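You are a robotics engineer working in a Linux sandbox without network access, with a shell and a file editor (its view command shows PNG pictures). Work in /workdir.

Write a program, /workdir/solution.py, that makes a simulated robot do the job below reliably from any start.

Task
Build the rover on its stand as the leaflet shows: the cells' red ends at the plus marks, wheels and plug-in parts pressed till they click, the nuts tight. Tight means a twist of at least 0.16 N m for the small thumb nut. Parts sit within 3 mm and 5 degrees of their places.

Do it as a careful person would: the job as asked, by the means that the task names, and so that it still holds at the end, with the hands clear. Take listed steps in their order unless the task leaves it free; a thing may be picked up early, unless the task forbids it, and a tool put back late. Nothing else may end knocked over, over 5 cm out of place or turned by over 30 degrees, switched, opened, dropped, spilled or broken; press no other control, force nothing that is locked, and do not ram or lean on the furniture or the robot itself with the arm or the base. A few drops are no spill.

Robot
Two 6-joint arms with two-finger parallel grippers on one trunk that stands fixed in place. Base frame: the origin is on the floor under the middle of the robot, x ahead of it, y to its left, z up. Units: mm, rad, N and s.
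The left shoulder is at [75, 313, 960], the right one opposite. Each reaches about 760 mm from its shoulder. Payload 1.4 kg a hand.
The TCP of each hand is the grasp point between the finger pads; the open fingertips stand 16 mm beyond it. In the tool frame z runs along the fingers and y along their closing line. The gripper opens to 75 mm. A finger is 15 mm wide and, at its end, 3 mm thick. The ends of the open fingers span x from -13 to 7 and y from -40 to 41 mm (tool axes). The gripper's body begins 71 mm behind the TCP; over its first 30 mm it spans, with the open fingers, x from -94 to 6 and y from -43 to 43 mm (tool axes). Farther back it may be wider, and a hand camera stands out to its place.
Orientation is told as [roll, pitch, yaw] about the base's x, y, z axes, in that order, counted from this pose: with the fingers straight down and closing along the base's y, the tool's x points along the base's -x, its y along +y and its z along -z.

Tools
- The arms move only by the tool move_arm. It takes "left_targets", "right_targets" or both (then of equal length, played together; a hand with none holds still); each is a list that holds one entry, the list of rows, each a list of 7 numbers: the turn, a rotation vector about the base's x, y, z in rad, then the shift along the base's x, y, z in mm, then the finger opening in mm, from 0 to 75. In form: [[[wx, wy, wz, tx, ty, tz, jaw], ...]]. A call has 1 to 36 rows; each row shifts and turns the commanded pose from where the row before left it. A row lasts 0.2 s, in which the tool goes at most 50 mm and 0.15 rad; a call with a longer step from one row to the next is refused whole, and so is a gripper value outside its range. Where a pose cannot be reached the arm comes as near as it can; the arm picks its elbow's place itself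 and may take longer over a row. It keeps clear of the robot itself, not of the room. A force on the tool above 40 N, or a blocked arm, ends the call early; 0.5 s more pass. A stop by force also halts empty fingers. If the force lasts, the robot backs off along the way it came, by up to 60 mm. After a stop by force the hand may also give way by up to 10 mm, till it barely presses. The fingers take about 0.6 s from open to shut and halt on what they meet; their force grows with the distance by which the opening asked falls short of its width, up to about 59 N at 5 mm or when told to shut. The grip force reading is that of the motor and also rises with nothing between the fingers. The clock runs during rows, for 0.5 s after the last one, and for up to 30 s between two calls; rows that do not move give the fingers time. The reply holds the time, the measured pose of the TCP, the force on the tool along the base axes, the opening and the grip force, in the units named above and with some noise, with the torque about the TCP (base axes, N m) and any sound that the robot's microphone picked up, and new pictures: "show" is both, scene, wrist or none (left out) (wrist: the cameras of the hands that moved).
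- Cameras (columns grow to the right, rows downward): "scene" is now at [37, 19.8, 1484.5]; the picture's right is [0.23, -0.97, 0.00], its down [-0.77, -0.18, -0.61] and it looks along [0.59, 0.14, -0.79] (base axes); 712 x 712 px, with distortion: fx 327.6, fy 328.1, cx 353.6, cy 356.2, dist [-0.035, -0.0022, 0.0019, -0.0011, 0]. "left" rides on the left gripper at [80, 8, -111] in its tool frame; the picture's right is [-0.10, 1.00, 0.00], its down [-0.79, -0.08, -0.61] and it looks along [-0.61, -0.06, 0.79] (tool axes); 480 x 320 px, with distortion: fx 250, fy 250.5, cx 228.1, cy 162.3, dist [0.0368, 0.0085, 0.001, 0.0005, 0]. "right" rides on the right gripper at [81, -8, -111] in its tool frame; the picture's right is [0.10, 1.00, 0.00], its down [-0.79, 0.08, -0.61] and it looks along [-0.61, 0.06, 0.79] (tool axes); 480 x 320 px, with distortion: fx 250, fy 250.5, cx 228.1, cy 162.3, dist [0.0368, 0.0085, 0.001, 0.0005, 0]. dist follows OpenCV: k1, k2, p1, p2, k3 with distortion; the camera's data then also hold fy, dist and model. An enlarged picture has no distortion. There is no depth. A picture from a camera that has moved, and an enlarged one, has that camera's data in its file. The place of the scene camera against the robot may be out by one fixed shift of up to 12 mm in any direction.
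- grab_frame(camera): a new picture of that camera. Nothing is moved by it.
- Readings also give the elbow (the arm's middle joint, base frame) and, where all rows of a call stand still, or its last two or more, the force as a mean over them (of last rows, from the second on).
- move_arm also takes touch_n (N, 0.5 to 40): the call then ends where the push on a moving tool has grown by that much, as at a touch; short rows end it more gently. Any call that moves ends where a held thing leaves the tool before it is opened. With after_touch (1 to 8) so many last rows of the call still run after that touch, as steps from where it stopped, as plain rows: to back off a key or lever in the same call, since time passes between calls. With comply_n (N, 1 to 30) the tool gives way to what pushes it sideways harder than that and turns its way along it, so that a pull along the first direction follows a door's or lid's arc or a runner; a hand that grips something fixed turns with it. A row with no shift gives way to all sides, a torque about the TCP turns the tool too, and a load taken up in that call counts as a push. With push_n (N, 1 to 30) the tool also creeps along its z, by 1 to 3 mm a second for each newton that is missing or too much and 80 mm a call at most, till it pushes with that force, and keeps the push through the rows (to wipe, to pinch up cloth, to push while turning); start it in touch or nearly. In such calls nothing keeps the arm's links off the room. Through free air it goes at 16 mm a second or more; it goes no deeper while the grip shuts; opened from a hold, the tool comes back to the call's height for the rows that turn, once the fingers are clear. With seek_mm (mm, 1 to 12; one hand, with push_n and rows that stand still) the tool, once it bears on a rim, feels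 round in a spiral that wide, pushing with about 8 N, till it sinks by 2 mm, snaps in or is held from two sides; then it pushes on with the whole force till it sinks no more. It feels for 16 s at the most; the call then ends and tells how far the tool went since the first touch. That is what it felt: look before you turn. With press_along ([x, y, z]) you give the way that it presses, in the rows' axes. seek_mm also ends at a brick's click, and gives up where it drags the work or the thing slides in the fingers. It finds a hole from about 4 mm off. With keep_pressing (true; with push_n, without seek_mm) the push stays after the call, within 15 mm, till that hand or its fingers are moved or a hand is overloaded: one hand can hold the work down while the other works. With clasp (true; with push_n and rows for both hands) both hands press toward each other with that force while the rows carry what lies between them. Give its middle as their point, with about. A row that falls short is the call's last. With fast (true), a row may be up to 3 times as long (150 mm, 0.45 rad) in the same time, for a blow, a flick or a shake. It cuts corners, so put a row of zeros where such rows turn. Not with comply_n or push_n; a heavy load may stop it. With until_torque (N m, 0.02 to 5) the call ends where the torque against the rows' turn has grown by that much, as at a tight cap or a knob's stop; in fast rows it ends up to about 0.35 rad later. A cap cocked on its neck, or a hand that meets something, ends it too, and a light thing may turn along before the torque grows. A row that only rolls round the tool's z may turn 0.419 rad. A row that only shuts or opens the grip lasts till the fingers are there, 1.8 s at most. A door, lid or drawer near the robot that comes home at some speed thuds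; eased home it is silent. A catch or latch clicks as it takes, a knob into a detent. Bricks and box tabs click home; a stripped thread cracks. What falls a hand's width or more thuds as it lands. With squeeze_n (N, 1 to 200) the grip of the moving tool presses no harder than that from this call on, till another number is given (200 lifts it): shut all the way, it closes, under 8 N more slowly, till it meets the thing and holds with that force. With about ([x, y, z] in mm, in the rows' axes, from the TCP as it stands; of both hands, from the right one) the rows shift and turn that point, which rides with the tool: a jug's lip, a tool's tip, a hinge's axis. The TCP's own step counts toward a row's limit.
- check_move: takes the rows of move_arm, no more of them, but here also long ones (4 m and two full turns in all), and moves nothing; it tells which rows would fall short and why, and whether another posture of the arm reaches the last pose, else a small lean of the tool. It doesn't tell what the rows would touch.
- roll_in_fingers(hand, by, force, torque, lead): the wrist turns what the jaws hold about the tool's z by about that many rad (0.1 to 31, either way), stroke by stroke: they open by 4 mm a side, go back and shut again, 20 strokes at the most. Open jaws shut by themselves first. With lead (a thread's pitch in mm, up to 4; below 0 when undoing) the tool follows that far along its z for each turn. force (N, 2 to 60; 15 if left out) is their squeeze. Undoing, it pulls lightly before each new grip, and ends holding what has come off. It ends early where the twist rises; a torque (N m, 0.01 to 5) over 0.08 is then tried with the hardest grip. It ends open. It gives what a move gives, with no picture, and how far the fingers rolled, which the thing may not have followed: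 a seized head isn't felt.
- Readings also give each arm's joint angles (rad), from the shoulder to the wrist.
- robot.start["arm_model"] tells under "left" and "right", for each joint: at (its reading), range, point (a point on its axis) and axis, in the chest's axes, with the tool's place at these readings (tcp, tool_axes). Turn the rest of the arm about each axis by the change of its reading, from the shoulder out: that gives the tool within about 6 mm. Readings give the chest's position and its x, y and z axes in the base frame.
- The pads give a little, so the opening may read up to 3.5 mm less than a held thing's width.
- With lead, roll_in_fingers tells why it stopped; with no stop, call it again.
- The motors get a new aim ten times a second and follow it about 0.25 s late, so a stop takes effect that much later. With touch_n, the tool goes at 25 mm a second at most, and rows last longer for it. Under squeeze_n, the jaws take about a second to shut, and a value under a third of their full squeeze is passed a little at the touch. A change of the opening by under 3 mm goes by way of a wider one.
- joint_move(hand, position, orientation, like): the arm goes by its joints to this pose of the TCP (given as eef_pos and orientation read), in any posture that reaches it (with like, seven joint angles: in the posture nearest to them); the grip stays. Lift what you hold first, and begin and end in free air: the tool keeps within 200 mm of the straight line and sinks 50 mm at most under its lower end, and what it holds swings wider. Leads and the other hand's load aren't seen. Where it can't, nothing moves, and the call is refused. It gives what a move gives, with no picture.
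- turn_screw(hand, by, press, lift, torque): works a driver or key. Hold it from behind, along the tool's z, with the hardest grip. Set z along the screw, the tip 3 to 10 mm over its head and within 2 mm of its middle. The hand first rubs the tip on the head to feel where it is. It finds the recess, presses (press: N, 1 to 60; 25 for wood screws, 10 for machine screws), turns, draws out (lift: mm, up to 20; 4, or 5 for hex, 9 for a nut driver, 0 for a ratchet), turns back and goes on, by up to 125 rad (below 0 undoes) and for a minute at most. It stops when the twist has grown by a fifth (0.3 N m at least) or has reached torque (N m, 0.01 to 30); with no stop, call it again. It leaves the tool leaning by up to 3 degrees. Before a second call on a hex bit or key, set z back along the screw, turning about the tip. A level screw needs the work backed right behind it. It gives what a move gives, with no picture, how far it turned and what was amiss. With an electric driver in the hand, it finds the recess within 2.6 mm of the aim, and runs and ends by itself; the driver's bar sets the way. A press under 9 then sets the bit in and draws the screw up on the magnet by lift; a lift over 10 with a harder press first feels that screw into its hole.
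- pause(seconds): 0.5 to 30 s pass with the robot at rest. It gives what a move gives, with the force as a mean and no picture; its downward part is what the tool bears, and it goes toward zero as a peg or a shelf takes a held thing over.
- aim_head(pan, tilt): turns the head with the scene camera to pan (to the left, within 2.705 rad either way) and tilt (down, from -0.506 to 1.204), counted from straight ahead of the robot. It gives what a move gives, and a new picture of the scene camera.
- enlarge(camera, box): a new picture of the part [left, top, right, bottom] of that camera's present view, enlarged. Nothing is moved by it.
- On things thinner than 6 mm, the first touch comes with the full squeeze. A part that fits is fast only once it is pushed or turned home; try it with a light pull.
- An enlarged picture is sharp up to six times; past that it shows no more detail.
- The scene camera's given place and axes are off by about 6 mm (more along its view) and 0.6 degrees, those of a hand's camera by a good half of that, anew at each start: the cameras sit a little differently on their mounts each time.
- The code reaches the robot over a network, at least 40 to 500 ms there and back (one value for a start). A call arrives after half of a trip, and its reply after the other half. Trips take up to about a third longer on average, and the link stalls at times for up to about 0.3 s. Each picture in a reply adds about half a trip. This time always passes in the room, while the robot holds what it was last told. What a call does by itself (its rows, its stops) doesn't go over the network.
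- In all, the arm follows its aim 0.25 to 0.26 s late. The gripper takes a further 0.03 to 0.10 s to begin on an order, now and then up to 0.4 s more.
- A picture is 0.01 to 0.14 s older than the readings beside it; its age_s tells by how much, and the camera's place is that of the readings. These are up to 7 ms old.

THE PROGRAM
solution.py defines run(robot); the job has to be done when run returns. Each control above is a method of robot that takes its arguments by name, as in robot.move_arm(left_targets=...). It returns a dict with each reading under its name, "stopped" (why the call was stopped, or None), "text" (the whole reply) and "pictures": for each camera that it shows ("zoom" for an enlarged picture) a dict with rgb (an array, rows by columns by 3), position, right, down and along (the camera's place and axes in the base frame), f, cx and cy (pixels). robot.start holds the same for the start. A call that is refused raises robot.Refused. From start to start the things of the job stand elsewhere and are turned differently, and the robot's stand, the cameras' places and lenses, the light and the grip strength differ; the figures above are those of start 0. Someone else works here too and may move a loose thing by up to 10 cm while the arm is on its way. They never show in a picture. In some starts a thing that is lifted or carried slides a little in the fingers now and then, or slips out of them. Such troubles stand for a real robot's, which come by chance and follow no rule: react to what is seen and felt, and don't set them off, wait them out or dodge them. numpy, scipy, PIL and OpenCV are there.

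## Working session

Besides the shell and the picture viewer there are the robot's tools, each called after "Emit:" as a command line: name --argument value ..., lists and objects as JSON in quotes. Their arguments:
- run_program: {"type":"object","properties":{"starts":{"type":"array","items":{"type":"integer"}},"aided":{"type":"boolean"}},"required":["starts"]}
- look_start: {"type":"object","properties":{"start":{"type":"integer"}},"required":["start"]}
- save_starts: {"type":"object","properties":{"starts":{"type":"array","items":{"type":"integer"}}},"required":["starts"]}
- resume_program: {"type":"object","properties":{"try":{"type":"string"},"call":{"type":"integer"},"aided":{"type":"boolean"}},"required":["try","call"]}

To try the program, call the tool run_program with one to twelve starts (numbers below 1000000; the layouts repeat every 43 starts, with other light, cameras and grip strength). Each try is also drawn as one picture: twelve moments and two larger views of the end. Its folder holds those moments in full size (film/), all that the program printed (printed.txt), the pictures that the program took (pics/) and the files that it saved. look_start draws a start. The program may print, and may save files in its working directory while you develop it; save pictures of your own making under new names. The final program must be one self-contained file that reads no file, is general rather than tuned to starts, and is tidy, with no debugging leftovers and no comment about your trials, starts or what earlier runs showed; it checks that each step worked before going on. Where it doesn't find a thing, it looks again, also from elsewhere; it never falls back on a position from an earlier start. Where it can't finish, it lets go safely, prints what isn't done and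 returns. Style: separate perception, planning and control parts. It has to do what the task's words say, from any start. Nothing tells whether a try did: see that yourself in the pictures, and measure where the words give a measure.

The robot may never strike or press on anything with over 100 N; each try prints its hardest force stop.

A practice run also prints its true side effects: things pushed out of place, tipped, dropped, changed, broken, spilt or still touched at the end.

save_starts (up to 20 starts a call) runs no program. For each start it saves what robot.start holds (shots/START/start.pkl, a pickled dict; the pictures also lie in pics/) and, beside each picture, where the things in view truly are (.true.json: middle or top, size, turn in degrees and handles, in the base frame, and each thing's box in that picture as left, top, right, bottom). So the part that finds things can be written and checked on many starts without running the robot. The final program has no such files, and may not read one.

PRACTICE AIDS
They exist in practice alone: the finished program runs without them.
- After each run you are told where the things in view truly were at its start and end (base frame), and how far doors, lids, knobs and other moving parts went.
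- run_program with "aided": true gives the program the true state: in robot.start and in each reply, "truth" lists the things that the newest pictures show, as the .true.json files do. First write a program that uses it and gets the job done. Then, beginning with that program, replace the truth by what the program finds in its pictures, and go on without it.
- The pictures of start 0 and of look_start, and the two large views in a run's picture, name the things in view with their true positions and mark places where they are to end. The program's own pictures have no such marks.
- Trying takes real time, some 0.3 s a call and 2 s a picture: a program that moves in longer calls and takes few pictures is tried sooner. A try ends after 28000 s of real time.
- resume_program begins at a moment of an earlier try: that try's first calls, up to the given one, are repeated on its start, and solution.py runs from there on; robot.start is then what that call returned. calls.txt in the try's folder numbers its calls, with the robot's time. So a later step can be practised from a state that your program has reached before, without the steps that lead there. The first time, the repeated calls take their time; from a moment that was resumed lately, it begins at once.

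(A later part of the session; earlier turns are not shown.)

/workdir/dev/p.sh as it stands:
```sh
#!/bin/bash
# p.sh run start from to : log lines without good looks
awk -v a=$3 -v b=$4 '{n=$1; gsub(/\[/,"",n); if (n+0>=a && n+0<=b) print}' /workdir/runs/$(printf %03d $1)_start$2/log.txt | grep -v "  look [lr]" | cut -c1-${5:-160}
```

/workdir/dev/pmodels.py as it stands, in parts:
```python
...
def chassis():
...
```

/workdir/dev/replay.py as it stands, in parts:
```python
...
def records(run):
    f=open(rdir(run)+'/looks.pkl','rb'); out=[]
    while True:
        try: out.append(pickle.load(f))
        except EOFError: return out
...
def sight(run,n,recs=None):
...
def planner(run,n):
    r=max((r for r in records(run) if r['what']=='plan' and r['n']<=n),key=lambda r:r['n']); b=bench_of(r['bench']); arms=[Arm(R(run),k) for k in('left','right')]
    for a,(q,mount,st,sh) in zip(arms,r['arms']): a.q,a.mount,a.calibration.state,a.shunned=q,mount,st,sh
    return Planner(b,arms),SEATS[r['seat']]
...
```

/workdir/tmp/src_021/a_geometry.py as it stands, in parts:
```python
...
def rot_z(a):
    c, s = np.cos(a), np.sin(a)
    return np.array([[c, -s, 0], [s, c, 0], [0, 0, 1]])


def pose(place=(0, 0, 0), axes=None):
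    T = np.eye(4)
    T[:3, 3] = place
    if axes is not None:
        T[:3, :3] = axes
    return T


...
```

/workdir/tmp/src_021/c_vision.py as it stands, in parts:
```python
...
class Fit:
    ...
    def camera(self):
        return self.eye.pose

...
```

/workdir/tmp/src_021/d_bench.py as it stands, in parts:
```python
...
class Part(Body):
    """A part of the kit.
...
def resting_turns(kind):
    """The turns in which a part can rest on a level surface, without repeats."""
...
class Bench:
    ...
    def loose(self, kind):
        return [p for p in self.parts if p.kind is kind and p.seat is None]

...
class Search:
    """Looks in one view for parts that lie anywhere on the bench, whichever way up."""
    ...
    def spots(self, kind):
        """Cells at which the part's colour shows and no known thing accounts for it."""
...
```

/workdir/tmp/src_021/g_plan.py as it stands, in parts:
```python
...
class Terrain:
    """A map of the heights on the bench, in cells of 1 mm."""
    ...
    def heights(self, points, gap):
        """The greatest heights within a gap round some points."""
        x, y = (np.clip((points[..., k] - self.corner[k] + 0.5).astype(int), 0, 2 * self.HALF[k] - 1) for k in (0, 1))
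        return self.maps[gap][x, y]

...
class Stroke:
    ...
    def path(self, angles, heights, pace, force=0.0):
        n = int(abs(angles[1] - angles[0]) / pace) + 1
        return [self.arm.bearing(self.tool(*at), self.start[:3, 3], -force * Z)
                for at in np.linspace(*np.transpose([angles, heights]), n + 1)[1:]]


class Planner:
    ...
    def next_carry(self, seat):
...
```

```bash
cd /workdir; grep -H " carry " runs/021_start*/log.txt | python3 -c "
import sys,re
for l in sys.stdin:
    m=re.findall(r'\((\S+), (\S+), (\S+), (\S+)\)',l)
    if min(float(x[3]) for x in m)<0.13 and 'start1/' not in l: print(l[9:].replace('/log.txt','').strip()[:130])
"; grep -h "stroke" runs/021_start*/log.txt | awk '{print $3,$4,$5,$6}' | sort | uniq -c | sort -k3 -n -r | head -12; dev/p.sh 21 12 1135 1155 | grep -v "slid\|hold" | cut -c1-150
```

```text
start0:323 carry right wheel right cost 1.2 w56 +12 +14 (22, 0, 74, 0.28) (24, 10, 69, 0.11) from [ 448. -231.  788.]
start0:444 carry right spacer left cost 0.8 w12 +12 +8 (29, 0, 81, 0.15) (30, 0, 81, 0.11) from [617. 316. 774.]
start0:929 carry right nut left cost 3.4 w22 +5 +14 (30, 0, 82, 0.23) (30, 0, 81, 0.11) from [492. -14. 756.]
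start10:915 carry beacon right cost 2.8 w21 +12 +14 (37, 0, 86, 0.04) (37, 0, 86, 0.15) from [ 657. -160.  752.]
start10:978 carry control module right cost 1.2 w34 +12 +8 (15, 0, 67, 0.31) (14, 0, 66, 0.09) from [ 547. -158.  752.]
start11:337 carry left spacer left cost 6.1 w12 +8 +14 (37, 2, 15, 0.32) (52, 0, 74, 0.12) from [542. 351. 752.]
start12:203 carry right motor right cost 2.6 w25 +12 +14 (22, 0, 74, 0.29) (22, 0, 74, 0.11) from [ 390. -154.  775.]
start12:338 carry left spacer left cost 1.1 w12 +12 +14 (37, 0, 85, 0.12) (37, 0, 86, 0.22) from [653. 329. 766.]
start12:371 carry right spacer left cost 1.2 w12 +12 +8 (37, 0, 86, 0.11) (37, 0, 86, 0.16) from [667. 295. 766.]
start12:637 carry right nut right cost 0.3 w22 +12 +14 (7, 0, 59, 0.32) (7, 0, 59, 0.12) from [ 463. -224.  769.]
start12:1108 carry beacon right cost 3.1 w21 +12 +14 (44, 0, 81, 0.09) (44, 0, 81, 0.14) from [ 625. -108.  762.]
start12:1210 carry control module left cost 0.5 w34 +12 +14 (22, 0, 74, 0.29) (22, 0, 74, 0.12) from [368.  -6. 752.]
start13:249 carry left wheel left cost 0.7 w56 +12 +14 (22, 0, 74, 0.28) (22, 0, 74, 0.09) from [536. 226. 780.]
start13:377 carry right spacer left cost 4.6 w12 +12 +12 (22, 0, 74, 0.12) (22, 0, 74, 0.29) from [617. 216. 766.] -> [385.  -6. 7
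start13:469 carry rear nut right cost 3.1 w22 +12 +14 (29, 0, 81, 0.25) (29, 0, 81, 0.03) from [ 463. -201.  758.]
start14:264 carry rear spacer left cost 1.2 w12 +12 +14 (14, 0, 66, 0.31) (15, 0, 67, 0.06) from [480. 227. 768.]
start3:269 carry rear spacer left cost 0.3 w12 +12 +14 (14, 0, 66, 0.32) (15, 0, 67, 0.12) from [467. 286. 773.]
start4:577 carry right spacer left cost 2.2 w12 +12 +8 (30, 0, 81, 0.21) (29, 0, 81, 0.05) from [536. 205. 767.]
start5:299 carry rear spacer left cost 1.3 w12 +12 +14 (22, 0, 74, 0.3) (22, 0, 74, 0.08) from [420. 182. 770.]
start6:258 carry right motor right cost 4.2 w25 +12 +14 (37, 0, 86, 0.15) (37, 0, 86, 0.12) from [312. -87. 756.]
start6:318 carry right wheel right cost 0.6 w56 +12 +14 (7, 0, 59, 0.32) (12, 9, 57, 0.12) from [ 385. -258.  782.]
start6:346 carry rear spacer left cost 3.6 w12 +12 +14 (29, 0, 81, 0.2) (29, 0, 81, 0.09) from [599. 196. 768.]
start6:500 carry left spacer left cost 0.5 w12 +12 +8 (22, 0, 74, 0.11) (22, 0, 74, 0.28) from [615. 294. 768.]
start6:530 carry right spacer left cost 5.5 w12 +8 +14 (37, 2, 15, 0.19) (52, 0, 74, 0.12) from [397. 251. 760.]
start6:974 carry control module left cost 0.8 w34 +12 +14 (22, 0, 74, 0.28) (22, 0, 74, 0.09) from [360.  -9. 744.]
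start9:188 carry left motor left cost 1.1 w25 +12 +14 (22, 0, 74, 0.3) (22, 0, 74, 0.08) from [403. 409. 765.]
start9:406 carry deck right cost 0.8 w33 +12 +14 (22, 0, 74, 0.29) (22, 0, 74, 0.1) from [ 511. -299.  775.]
start9:807 carry beacon right cost 3.2 w21 +12 +14 (37, 0, 86, 0.22) (37, 0, 86, 0.12) from [ 587. -177.  763.]
start9:868 carry control module right cost 1.9 w34 +12 +6 (22, 0, 74, 0.29) (22, 0, 74, 0.1) from [ 477. -176.  763.]
      1 left 5.14 45.00 45.00
      1 right 3.26 85.00 45.00
      2 left 3.13 95.00 45.00
      1 right 3.08 95.00 45.00
      1 right 2.90 95.00 37.50
      1 left 2.86 90.00 37.50
      1 right 2.29 105.00 30.00
      1 right 2.18 110.00 30.00
      1 left 2.18 110.00 30.00
      1 right 2.05 125.00 30.00
      1 right 2.02 105.00 22.50
      1 right 2.01 105.00 22.50
1141 ready <0.0 -0.1 -0.1 | 0.3 0.2 0.3>
1142 probe 0.91 <0.3 -0.3 0.0 | 0.5 0.1 9.2> 7
1143 felt <0.1 -0.6 0.1 | 1.8 0.7 9.3>
1144 pushed 16 <0.5 -1.2 -0.2 | 4.0 -0.6 10.1>
1145 felt <0.0 -0.4 0.2 | 0.5 0.2 9.6>
1146 pushed 20 <0.4 -1.2 -0.4 | 3.7 0.0 9.2>
1147 felt <-0.1 -0.1 0.1 | -0.2 -0.5 9.5>
   [1148 move_arm ] stopped in row 13 (right hand): the arm was blocked
1148 pushed 24 <0.6 -1.2 -0.5 | 3.1 0.7 9.7>
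1149 felt <-0.2 0.6 0.6 | -1.8 -0.4 8.6>
   [1150 move_arm ] heard: snap | stopped in row 10 (right hand): the arm was blocked
1150 pushed 27 <-1.1 1.1 0.7 | -3.5 -1.8 2.4>
1154 left <-0.4 0.4 -0.0 | -0.0 -0.1 0.2> 0.54 138
1154 === beacon OK t 2708 cpu 94 real 5496
1154 carry distance sensor right cost 2.8 w44 +8 +14 (22, 0, 29, 0.32) (22, 0, 29, 0.21) from [ 574. -110.  762.]
```

```bash
cd /workdir; cat > tmp/t_c.py <<'E'
import sys; sys.path[:0]=['/workdir/dev']
from replay import *
s=sight('21/1',243); v=s.views[0]
print('level',s.bench.level,'front',s.bench.front,'chassis',s.bench.chassis.pose[:3,3],'cam',s.camera[:3,3], v.size)
S=Search(v,s.camera,s.bench,s.hand)
cell=np.array([110,152])*v.size[0]/660/S.shrink
print(S.met(cell,s.bench.level+13), S.shrink)
cv2.imwrite('tmp/ex.png',np.hstack([cv2.resize(v.image[...,::-1],(660,440)),cv2.resize(np.uint8(np.dstack([S.explained]*3)*255),(660,440))]))
print([ (c,S.met(c,s.bench.level+15).round()) for c in S.spots(CASTER)])
x,y=(np.array([110,152])*v.size[0]/660).astype(int); print(v.image[y-12:y+13:4,x-12:x+13:4].mean(axis=2).round())
print([np.round(r[2],2) for r in resting_turns(CASTER)])
E
python3 tmp/t_c.py; grep -n "heard" runs/021_start6/log.txt | head -8;  dev/p.sh 21 6 110 122 | grep -v "slid\|hold" | cut -c1-150
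```

```text
level 754.3739205914525 front 181.56734933029009 chassis [359.57  28.66 789.77] cam [ 300.99   56.08 1005.56] [480 320]
[155.7  112.61 767.37] 1.0
[((np.int64(89), np.int64(111)), array([164., 107., 769.])), ((np.int64(380), np.int64(46)), array([409.,  -0., 769.])), ((np.int64(393), np.int64(74)), array([408., -28., 769.])), ((np.int64(81), np.int64(98)), array([167., 120., 769.])), ((np.int64(387), np.int64(60)), array([409., -14., 769.])), ((np.int64(413), np.int64(305)), array([ 320., -299.,  769.]))]
[[ 46.  51.  62.  77.  49.  46.  21.]
 [ 76.  81.  67.  67.  71.  63.  49.]
 [112. 125.  90.  79.  67.  76.  62.]
 [ 39. 155. 175.  97.  77.  68.  76.]
 [  5. 105. 101.  84.  89.  73.  75.]
 [ 59.  13.  82.  81.  86.  67.  63.]
 [154.  71.  48.  39.  44.  65.  29.]]
[array([0., 0., 1.]), array([-0.,  0., -1.]), array([-0.87, -0.36,  0.33]), array([-0.29,  0.96,  0.  ])]
31:   [57 move_arm ] heard: snap
53:   [85 move_arm ] heard: snap
72:   [115 move_arm ] heard: snap
74:   [116 move_arm ] heard: pop
77:   [121 move_arm ] heard: snap
120:   [193 move_arm ] heard: snap
195:   [314 move_arm ] heard: snap
215:   [342 move_arm ] heard: snap
114 ready <0.1 0.0 0.2 | -0.0 0.3 0.0>
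   [115 move_arm ] heard: snap
115 probe 1.91 <-0.2 0.2 0.1 | -0.8 -0.4 1.0> 9.50
   [116 move_arm ] heard: pop
116 pushed 14 <0.3 0.0 -0.0 | -0.8 -0.7 1.8>
120 regrip <0.2 0.1 0.1 | -0.5 1.0 1.7> 13.30
   [121 move_arm ] heard: snap
121 pushed 18 <0.3 -0.1 0.2 | -0.1 0.8 0.5>
```

View /workdir/tmp/ex.png

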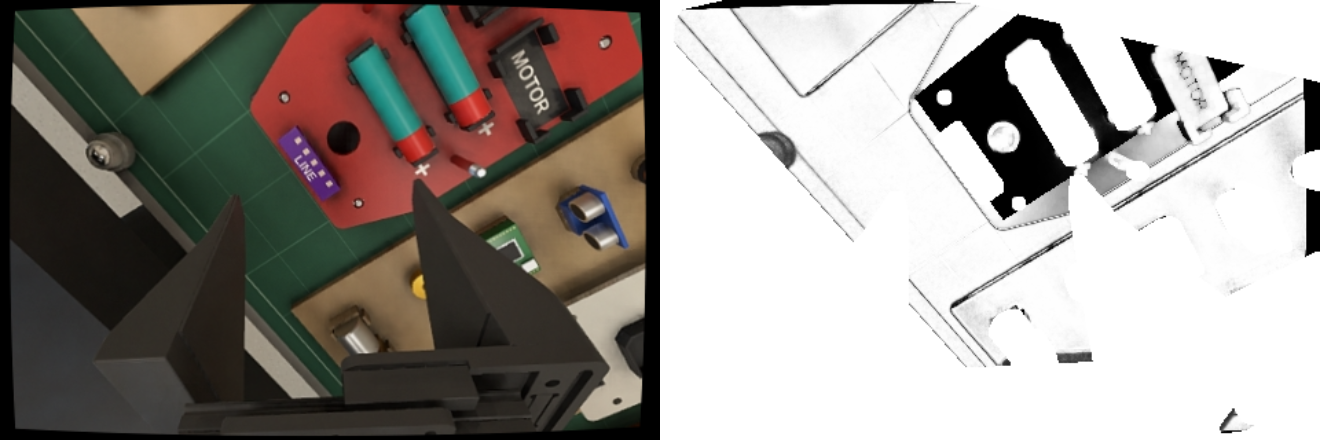

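```bash
cd /workdir; for d in runs/01[4-9]_start* runs/02*_start*; do [ -f $d/log.txt ] && grep -A3 -E "!!.*slipped" $d/log.txt | grep -E "slipped|found|doubted" | head -3 | sed "s|^|${d#runs/} |" | cut -c1-110; done; ls runs | grep -c -E "^0(1[4-9]|2)"; ls tmp/*.py | tr '\n' ' '; cat tmp/t_plan2.py
```

```text
016_start4 43 !! rear cell: the cell has slipped
020_start0 327 !! left motor: the motor has slipped
020_start0 337 found motor [460.3 442.0 762.3] 1.00 True 1.64
020_start4 77 !! front cell: the cell has slipped
020_start4 87 found cell [329.7 234.6 751.5] 0.99 False 1.43
021_start1 227 !! caster: the caster has slipped
021_start4 91 !! front cell: the cell has slipped
021_start4 101 found cell [442.5 122.9 761.5] 0.99 True 1.35
021_start6 246 !! right motor: the motor has slipped
021_start6 258 found motor [310.7 -69.7 756.3] 1.00 True 1.62
52
tmp/armerr.py tmp/armerr2.py tmp/body.py tmp/dbg.py tmp/dbg2.py tmp/dyn.py tmp/dyn2.py tmp/dyn3.py tmp/dyn4.py tmp/dyn5.py tmp/dyn6.py tmp/e1.py tmp/e2.py tmp/final.py tmp/finger.py tmp/initcams.py tmp/kin0.py tmp/lim.py tmp/slab.py tmp/stiff.py tmp/t1.py tmp/t2.py tmp/t_arm.py tmp/t_c.py tmp/t_fail.py tmp/t_plan.py tmp/t_plan2.py tmp/t_q.py tmp/t_route.py tmp/t_route2.py tmp/t_search.py tmp/t_stat.py tmp/t_survey.py tmp/t_tips.py tmp/t_tray.py tmp/tab.py tmp/truthbench.py import sys,time; sys.path[:0]=['/workdir/dev']
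from replay import *
for a in sys.argv[1:]:
    run,n,*steps=a.split(':'); P,seat=planner(run,int(n)); print(a)
    for k in map(int,steps):
      for _ in range(3):
        t=time.time()
        try: c=P.next_carry(STEPS[k])
        except Trouble as e: print(e); break
        print(' ',STEPS[k].name,fmt(c),f'{time.time()-t:.1f}s'); c.part.pose=c.goal; c.part.seat=c.seat
        if c.seat: break
```

```bash
cd /workdir; cat > tmp/t_any.py <<'E'
import sys,time; sys.path[:0]=['/workdir/dev']
from replay import *
import copy
rng=np.random.default_rng(int(sys.argv[1])); runs=sys.argv[2].split(','); steps=list(map(int,sys.argv[3].split(','))); reps=int(sys.argv[4])
for k in steps:
  seat=STEPS[k]; kind=seat.kind
  for i,rest in enumerate(resting_turns(kind)):
    res=[]
    for rep in range(reps):
        run=runs[rng.integers(len(runs))]
        n=min(r['n'] for r in records(run) if r['what']=='plan' and r['seat']==seat.name)
        P,_=planner(run,n); b=P.bench
        for p in b.loose(kind): b.parts.remove(p)
        T=Terrain(b); x0,y0=b.chassis.pose[:2,3]
        while True:
            place=np.array([rng.uniform(max(x0-190,185),x0+120),y0+rng.uniform(-300,300),0]); axes=rot_z(rng.uniform(0,6.3))@rest
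            pts=(kind.shape.points-kind.middle)@axes.T+place; h=T.heights(pts,1)
            if np.ptp(h)<1 and h.max()<b.level+11: break
        place[2]=h.max()-((kind.shape.points-kind.middle)@axes[2]).min()
        part=Part(kind,pose(place-axes@kind.middle,axes)); b.parts.append(part); out=None; costs=[]
        for hop in range(5):
            try: c=P.next_carry(seat)
            except Trouble as e: out=str(e)[:14]; break
            costs.append(round(c.cost)); c.part.pose=c.goal
            if c.seat: out='ok'; break
        res.append(f"{out}{len(costs)}" + ('' if out=='ok' else f"@{place[0]:.0f},{place[1]:.0f}"))
    print(kind.name,np.round(rest[2],1),res,flush=True)
E
(timeout 550 python3 tmp/t_any.py 1 21/14,21/9,21/3,21/0 1,2,3,4,6,8 4 > tmp/any1.txt 2>&1 &); timeout 550 python3 tmp/t_any.py 2 21/14,21/9,21/3,21/0 11,14,15,16,17 4 > tmp/any2.txt 2>&1; sleep 5; cat tmp/any1.txt tmp/any2.txt
```

```text
cell [ 0.1 -0.   1. ] ['ok1', 'ok1', 'ok2', 'ok1']
cell [-0.  -1.   0.1] ['ok1', 'ok2', 'ok1', 'ok2']
cell [0. 1. 0.] ['ok1', 'ok1', 'ok2', 'ok2']
line sensor [0. 0. 1.] ['ok1', 'ok2', 'ok1', 'ok1']
line sensor [-0.  0. -1.] ['no way is foun0@436,0', 'ok3', 'no way is foun0@534,-225', 'ok3']
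line sensor [0.  0.9 0.5] ['ok1', 'ok2', 'ok2', 'ok2']
line sensor [-0.  -0.9  0.5] ['ok1', 'ok2', 'ok2', 'ok2']
line sensor [1. 0. 0.] ['no hand can ge0@346,-305', 'ok3', 'no hand can ge0@522,-180', 'ok3']
line sensor [-0. -1.  0.] ['ok3', 'ok2', 'ok2', 'ok2']
line sensor [-1.  0.  0.] ['ok3', 'ok2', 'no hand can ge0@633,212', 'no way is foun0@476,182']
line sensor [0. 1. 0.] ['ok2', 'ok2', 'ok2', 'ok3']
caster [0. 0. 1.] ['ok1', 'ok1', 'ok1', 'ok1']
caster [-0.  0. -1.] ['no hand can ge0@577,58', 'no hand can ge0@496,-198', 'no hand can ge0@269,-37', 'no hand can ge0@369,101']
caster [-0.9 -0.4  0.3] ['ok2', 'ok2', 'ok2', 'ok1']
caster [-0.3  1.   0. ] ['ok2', 'ok3', 'ok2', 'ok2']
motor [0. 0. 1.] ['ok1', 'ok1', 'ok2', 'ok2']
motor [0.6 0.2 0.8] ['ok1', 'ok2', 'ok2', 'ok2']
motor [-0.6  0.2  0.8] ['ok2', 'ok2', 'ok2', 'ok2']
motor [0. 1. 0.] ['ok2', 'ok1', 'ok1', 'ok1']
wheel [-0.1  0.   1. ] ['ok1', 'ok1', 'ok1', 'ok1']
deck [0. 0. 1.] ['no way is foun0@617,-197', 'no way is foun0@481,-286', 'ok1', 'ok1']
deck [-0.  0. -1.] ['no hand can ge0@340,-64', 'no hand can ge0@373,207', 'no hand can ge0@246,28', 'no hand can ge0@561,-203']
nut [0. 0. 1.] ['ok1', 'ok1', 'ok1', 'ok1']
nut [-0.9  0.4  0. ] ['ok1', 'ok1', 'ok1', 'ok1']
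beacon [0. 0. 1.] ['ok1', 'ok1', 'ok1', 'ok1']
beacon [-0.  0. -1.] ['ok2', 'ok3', 'ok3', 'ok2']
beacon [ 0.3  0.7 -0.7] ['ok2', 'ok2', 'ok2', 'ok2']
beacon [-1.   0.1  0. ] ['ok2', 'ok2', 'ok1', 'ok2']
distance sensor [0. 0. 1.] ['ok1', 'ok1', 'ok1', 'ok2']
distance sensor [ 0.1  0.  -1. ] ['no way is foun0@484,-106', 'no way is foun0@459,-285', 'no way is foun0@422,252', 'no way is foun0@378,-290']
distance sensor [-0.  -0.8  0.6] ['no hand can ge0@307,176', 'no hand can ge0@330,-260', 'no hand can ge0@434,-314', 'no hand can ge0@437,-229']
distance sensor [0.  0.8 0.6] ['no hand can ge0@533,-369', 'no hand can ge0@230,-28', 'no hand can ge0@585,-157', 'no hand can ge0@567,-145']
distance sensor [ 0.2 -0.8  0.5] ['no hand can ge0@250,-79', 'no hand can ge0@561,-304', 'no hand can ge0@662,309', 'no hand can ge0@405,-241']
distance sensor [0.3 0.8 0.5] ['no hand can ge0@387,-69', 'no hand can ge0@363,-22', 'no hand can ge0@267,-45', 'no hand can ge0@247,-46']
distance sensor [ 0.4 -0.8  0.4] ['no hand can ge0@485,-231', 'no hand can ge0@401,-324', 'no hand can ge0@426,-285', 'no hand can ge0@370,-26']
distance sensor [-1.   0.  -0.1] ['no way is foun0@508,-197', 'ok2', 'no way is foun0@578,-201', 'no way is foun0@381,198']
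distance sensor [ 1.   0.  -0.1] ['no way is foun0@235,-235', 'ok3', 'no way is foun0@479,-279', 'no way is foun0@300,-209']
control module [0. 0. 1.] ['ok2', 'ok2', 'ok2', 'no hand can ge0@675,-10']
control module [ 0.  -0.1 -1. ] ['ok3', 'no way is foun0@328,-290', 'no way is foun0@268,-42', 'no way is foun0@445,-367']
control module [-0.9  0.   0.5] ['ok2', 'ok1', 'ok1', 'ok2']
control module [0.9 0.  0.5] ['no way is foun0@616,220', 'ok3', 'ok3', 'ok2']
control module [1. 0. 0.] ['no way is foun0@640,-188', 'no way is foun0@606,-182', 'ok2', 'ok3']
control module [0. 1. 0.] ['ok2', 'no way is foun0@634,-62', 'ok3', 'ok1']
control module [-1.  0.  0.] ['ok2', 'ok2', 'ok1', 'ok2']
control module [-0. -1.  0.] ['ok2', 'ok3', 'ok1', 'ok2']
```

```bash
cd /workdir; cat tmp/any1.txt | tail -4; cat tmp/t_search.py; cat dev/fake.py; cat tmp/t_tray.py | head -30; ls shots | tr '\n' ' '; cat dev/ed.py; python3 dev/replay.py 21/1 wide plain 247 269
```

```text
wheel [-0.1  0.   1. ] ['ok1', 'ok1', 'ok1', 'ok1']
wheel [0. 1. 0.] ['ok1', 'ok1', 'ok1', 'ok1']
spacer [0. 0. 1.] ['ok1', 'ok1', 'ok1', 'ok1']
spacer [-1.   0.1 -0. ] ['ok2', 'ok2', 'ok1', 'ok2']
import sys,pickle,time,os; sys.path[:0]=['dev','src','tmp']
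from t_survey import *; from mont import mont
def load(s):
    log=pickle.load(open(f'runs/008_start{s}/log.pkl','rb')); view=View.joined(log['tiles'],View(log['wide']))
    if not os.path.exists(f'tmp/sv{s}.pkl'):
        S=Survey(R(log)); S.enlarged=lambda p:view; bench,_=S.run()
        pickle.dump((S.camera,bench.chassis.pose,[b.pose for b in bench.trays],[(p.kind.name,p.pose) for p in bench.parts],S.wide),open(f'tmp/sv{s}.pkl','wb'))
    cam,c,tr,ps,wide=pickle.load(open(f'tmp/sv{s}.pkl','rb')); K={x.kind.name:x.kind for x in STEPS}
    bench=Bench(c); bench.trays=[Body(t.shape,p) for t,p in zip(TRAYS,tr)]; bench.parts=[Part(K[n],p) for n,p in ps]
    S=Survey(None); S.wide=wide; S.camera=cam; S.find_obstacles(bench)
    T=log['truth'][-1]; M=register(T,bench)
    return view,cam,bench,[(t['name'],apply(M,t['centre']),t) for t in T]
if __name__=='__main__':
    ims=[];lab=[]
    for s in (0,1,4,6,7,10,11):
        view,cam,bench,T=load(s)
        for n,c,t in T:
            if min(length(c-p.middle) for p in bench.parts)>8:
                u,v=view.pixels(apply(inverse(cam),c)).astype(int); ims.append(view.image[max(0,v-60):v+60,u-60:u+60]); lab.append(f"{s} t{t['tilt']}")
    mont(ims,8,'tmp/a.png',(180,180),lab)
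from replay import *
class Fake:
    """Replays the survey's pictures of a run."""
    def __init__(s,run): s.run=run; s.k=3
    def aim_head(s,**k): s.k+=1; return dict(pictures=dict(scene=picture(s.run,s.k)))
    def enlarge(s,**k): s.k+=1; return dict(pictures=dict(zoom=picture(s.run,s.k)))
import sys; sys.path[:0]=['/workdir/dev']
from fake import *
import d_bench
old=Fit.refine
def refine(s,*a):
    r=old(s,*a)
    if len(s.bodies)>6 and s.bodies[1].leader: print(s.bodies[0].pose[:3,3].round(),np.degrees(heading(s.bodies[0].pose)).round(1),[round(b.support,2) for b in s.bodies[:10]]); L.append(overlay(s.views[0],s.camera,s.bodies,1,6))
    return r
L=[]; Fit.refine=refine
sv=Survey(Fake(sys.argv[1])); bench,view=sv.run(); print(len(bench.trays),len(bench.parts))
cv2.imwrite('tmp/ov.png',cv2.resize(L[-1],None,fx=0.6,fy=0.6,interpolation=cv2.INTER_AREA)[...,::-1])
0 1 10 11 12 13 14 15 16 17 18 19 2 3 4 5 6 7 8 9 B,C,D,E,F,G,H=[f'/workdir/src/{n}.py' for n in('b_models','c_vision','d_bench','e_arm','f_eyes','g_plan','h_work')]
def sub(f,a,b,n=1):
    s=open(f).read(); assert s.count(a)>=1,(f,a)
    if n==1: assert s.count(a)==1,(f,a,s.count(a))
    open(f,'w').write(s.replace(a,b))
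def cut(f,a,b,new=''):
    s=open(f).read(); i=s.index(a); j=s.index(b,i); open(f,'w').write(s[:i]+new+s[j:])
```

View /workdir/tmp/ov.png

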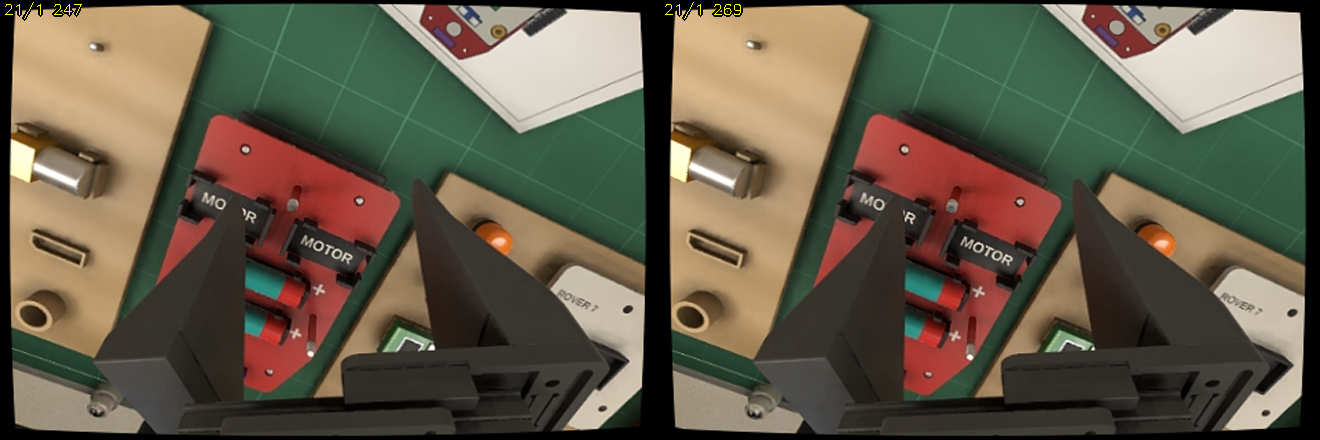

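```bash
cd /workdir; ls; wc -l src/*.py; cat dev/use.sh; cat dev/build.py
```

```text
dev
pics
runs
shots
solution.py
src
start0
tmp
   155 src/a_geometry.py
   224 src/b_models.py
   335 src/c_vision.py
   428 src/d_bench.py
   289 src/e_arm.py
   204 src/f_eyes.py
   495 src/g_plan.py
   480 src/h_work.py
  2610 total
#!/bin/bash
# usage: use.sh 'python expression in s giving the steps' [real seconds]
cat > /workdir/solution.py <<EOT
import os; os.environ['OMP_NUM_THREADS']=os.environ['OPENBLAS_NUM_THREADS']='1'
import sys; sys.path[:0]=['/workdir/dev','/workdir/src']
import rig
def run(robot):
    s=int(os.getcwd().split('start')[-1].split('/')[0].split('_')[0])
    rig.drive(robot,$1,${2:-1e9})
EOT
"""Join src/*.py into one file without the note lines."""
import glob,re,sys
parts=[]
for f in sorted(glob.glob('/workdir/src/[a-h]_*.py')):
    s=open(f).read()
    s=re.sub(r'^from [a-h]_\w+ import \*\n+','',s)
    s=re.sub(r'^ *note\(.*\)\n','',s,flags=re.M)
    parts.append(s.strip('\n'))
head=open('/workdir/src/head.txt').read()
open(sys.argv[1] if len(sys.argv)>1 else '/workdir/tmp/final.py','w').write(head+'\n'+'\n\n\n'.join(parts)+'\n')
```

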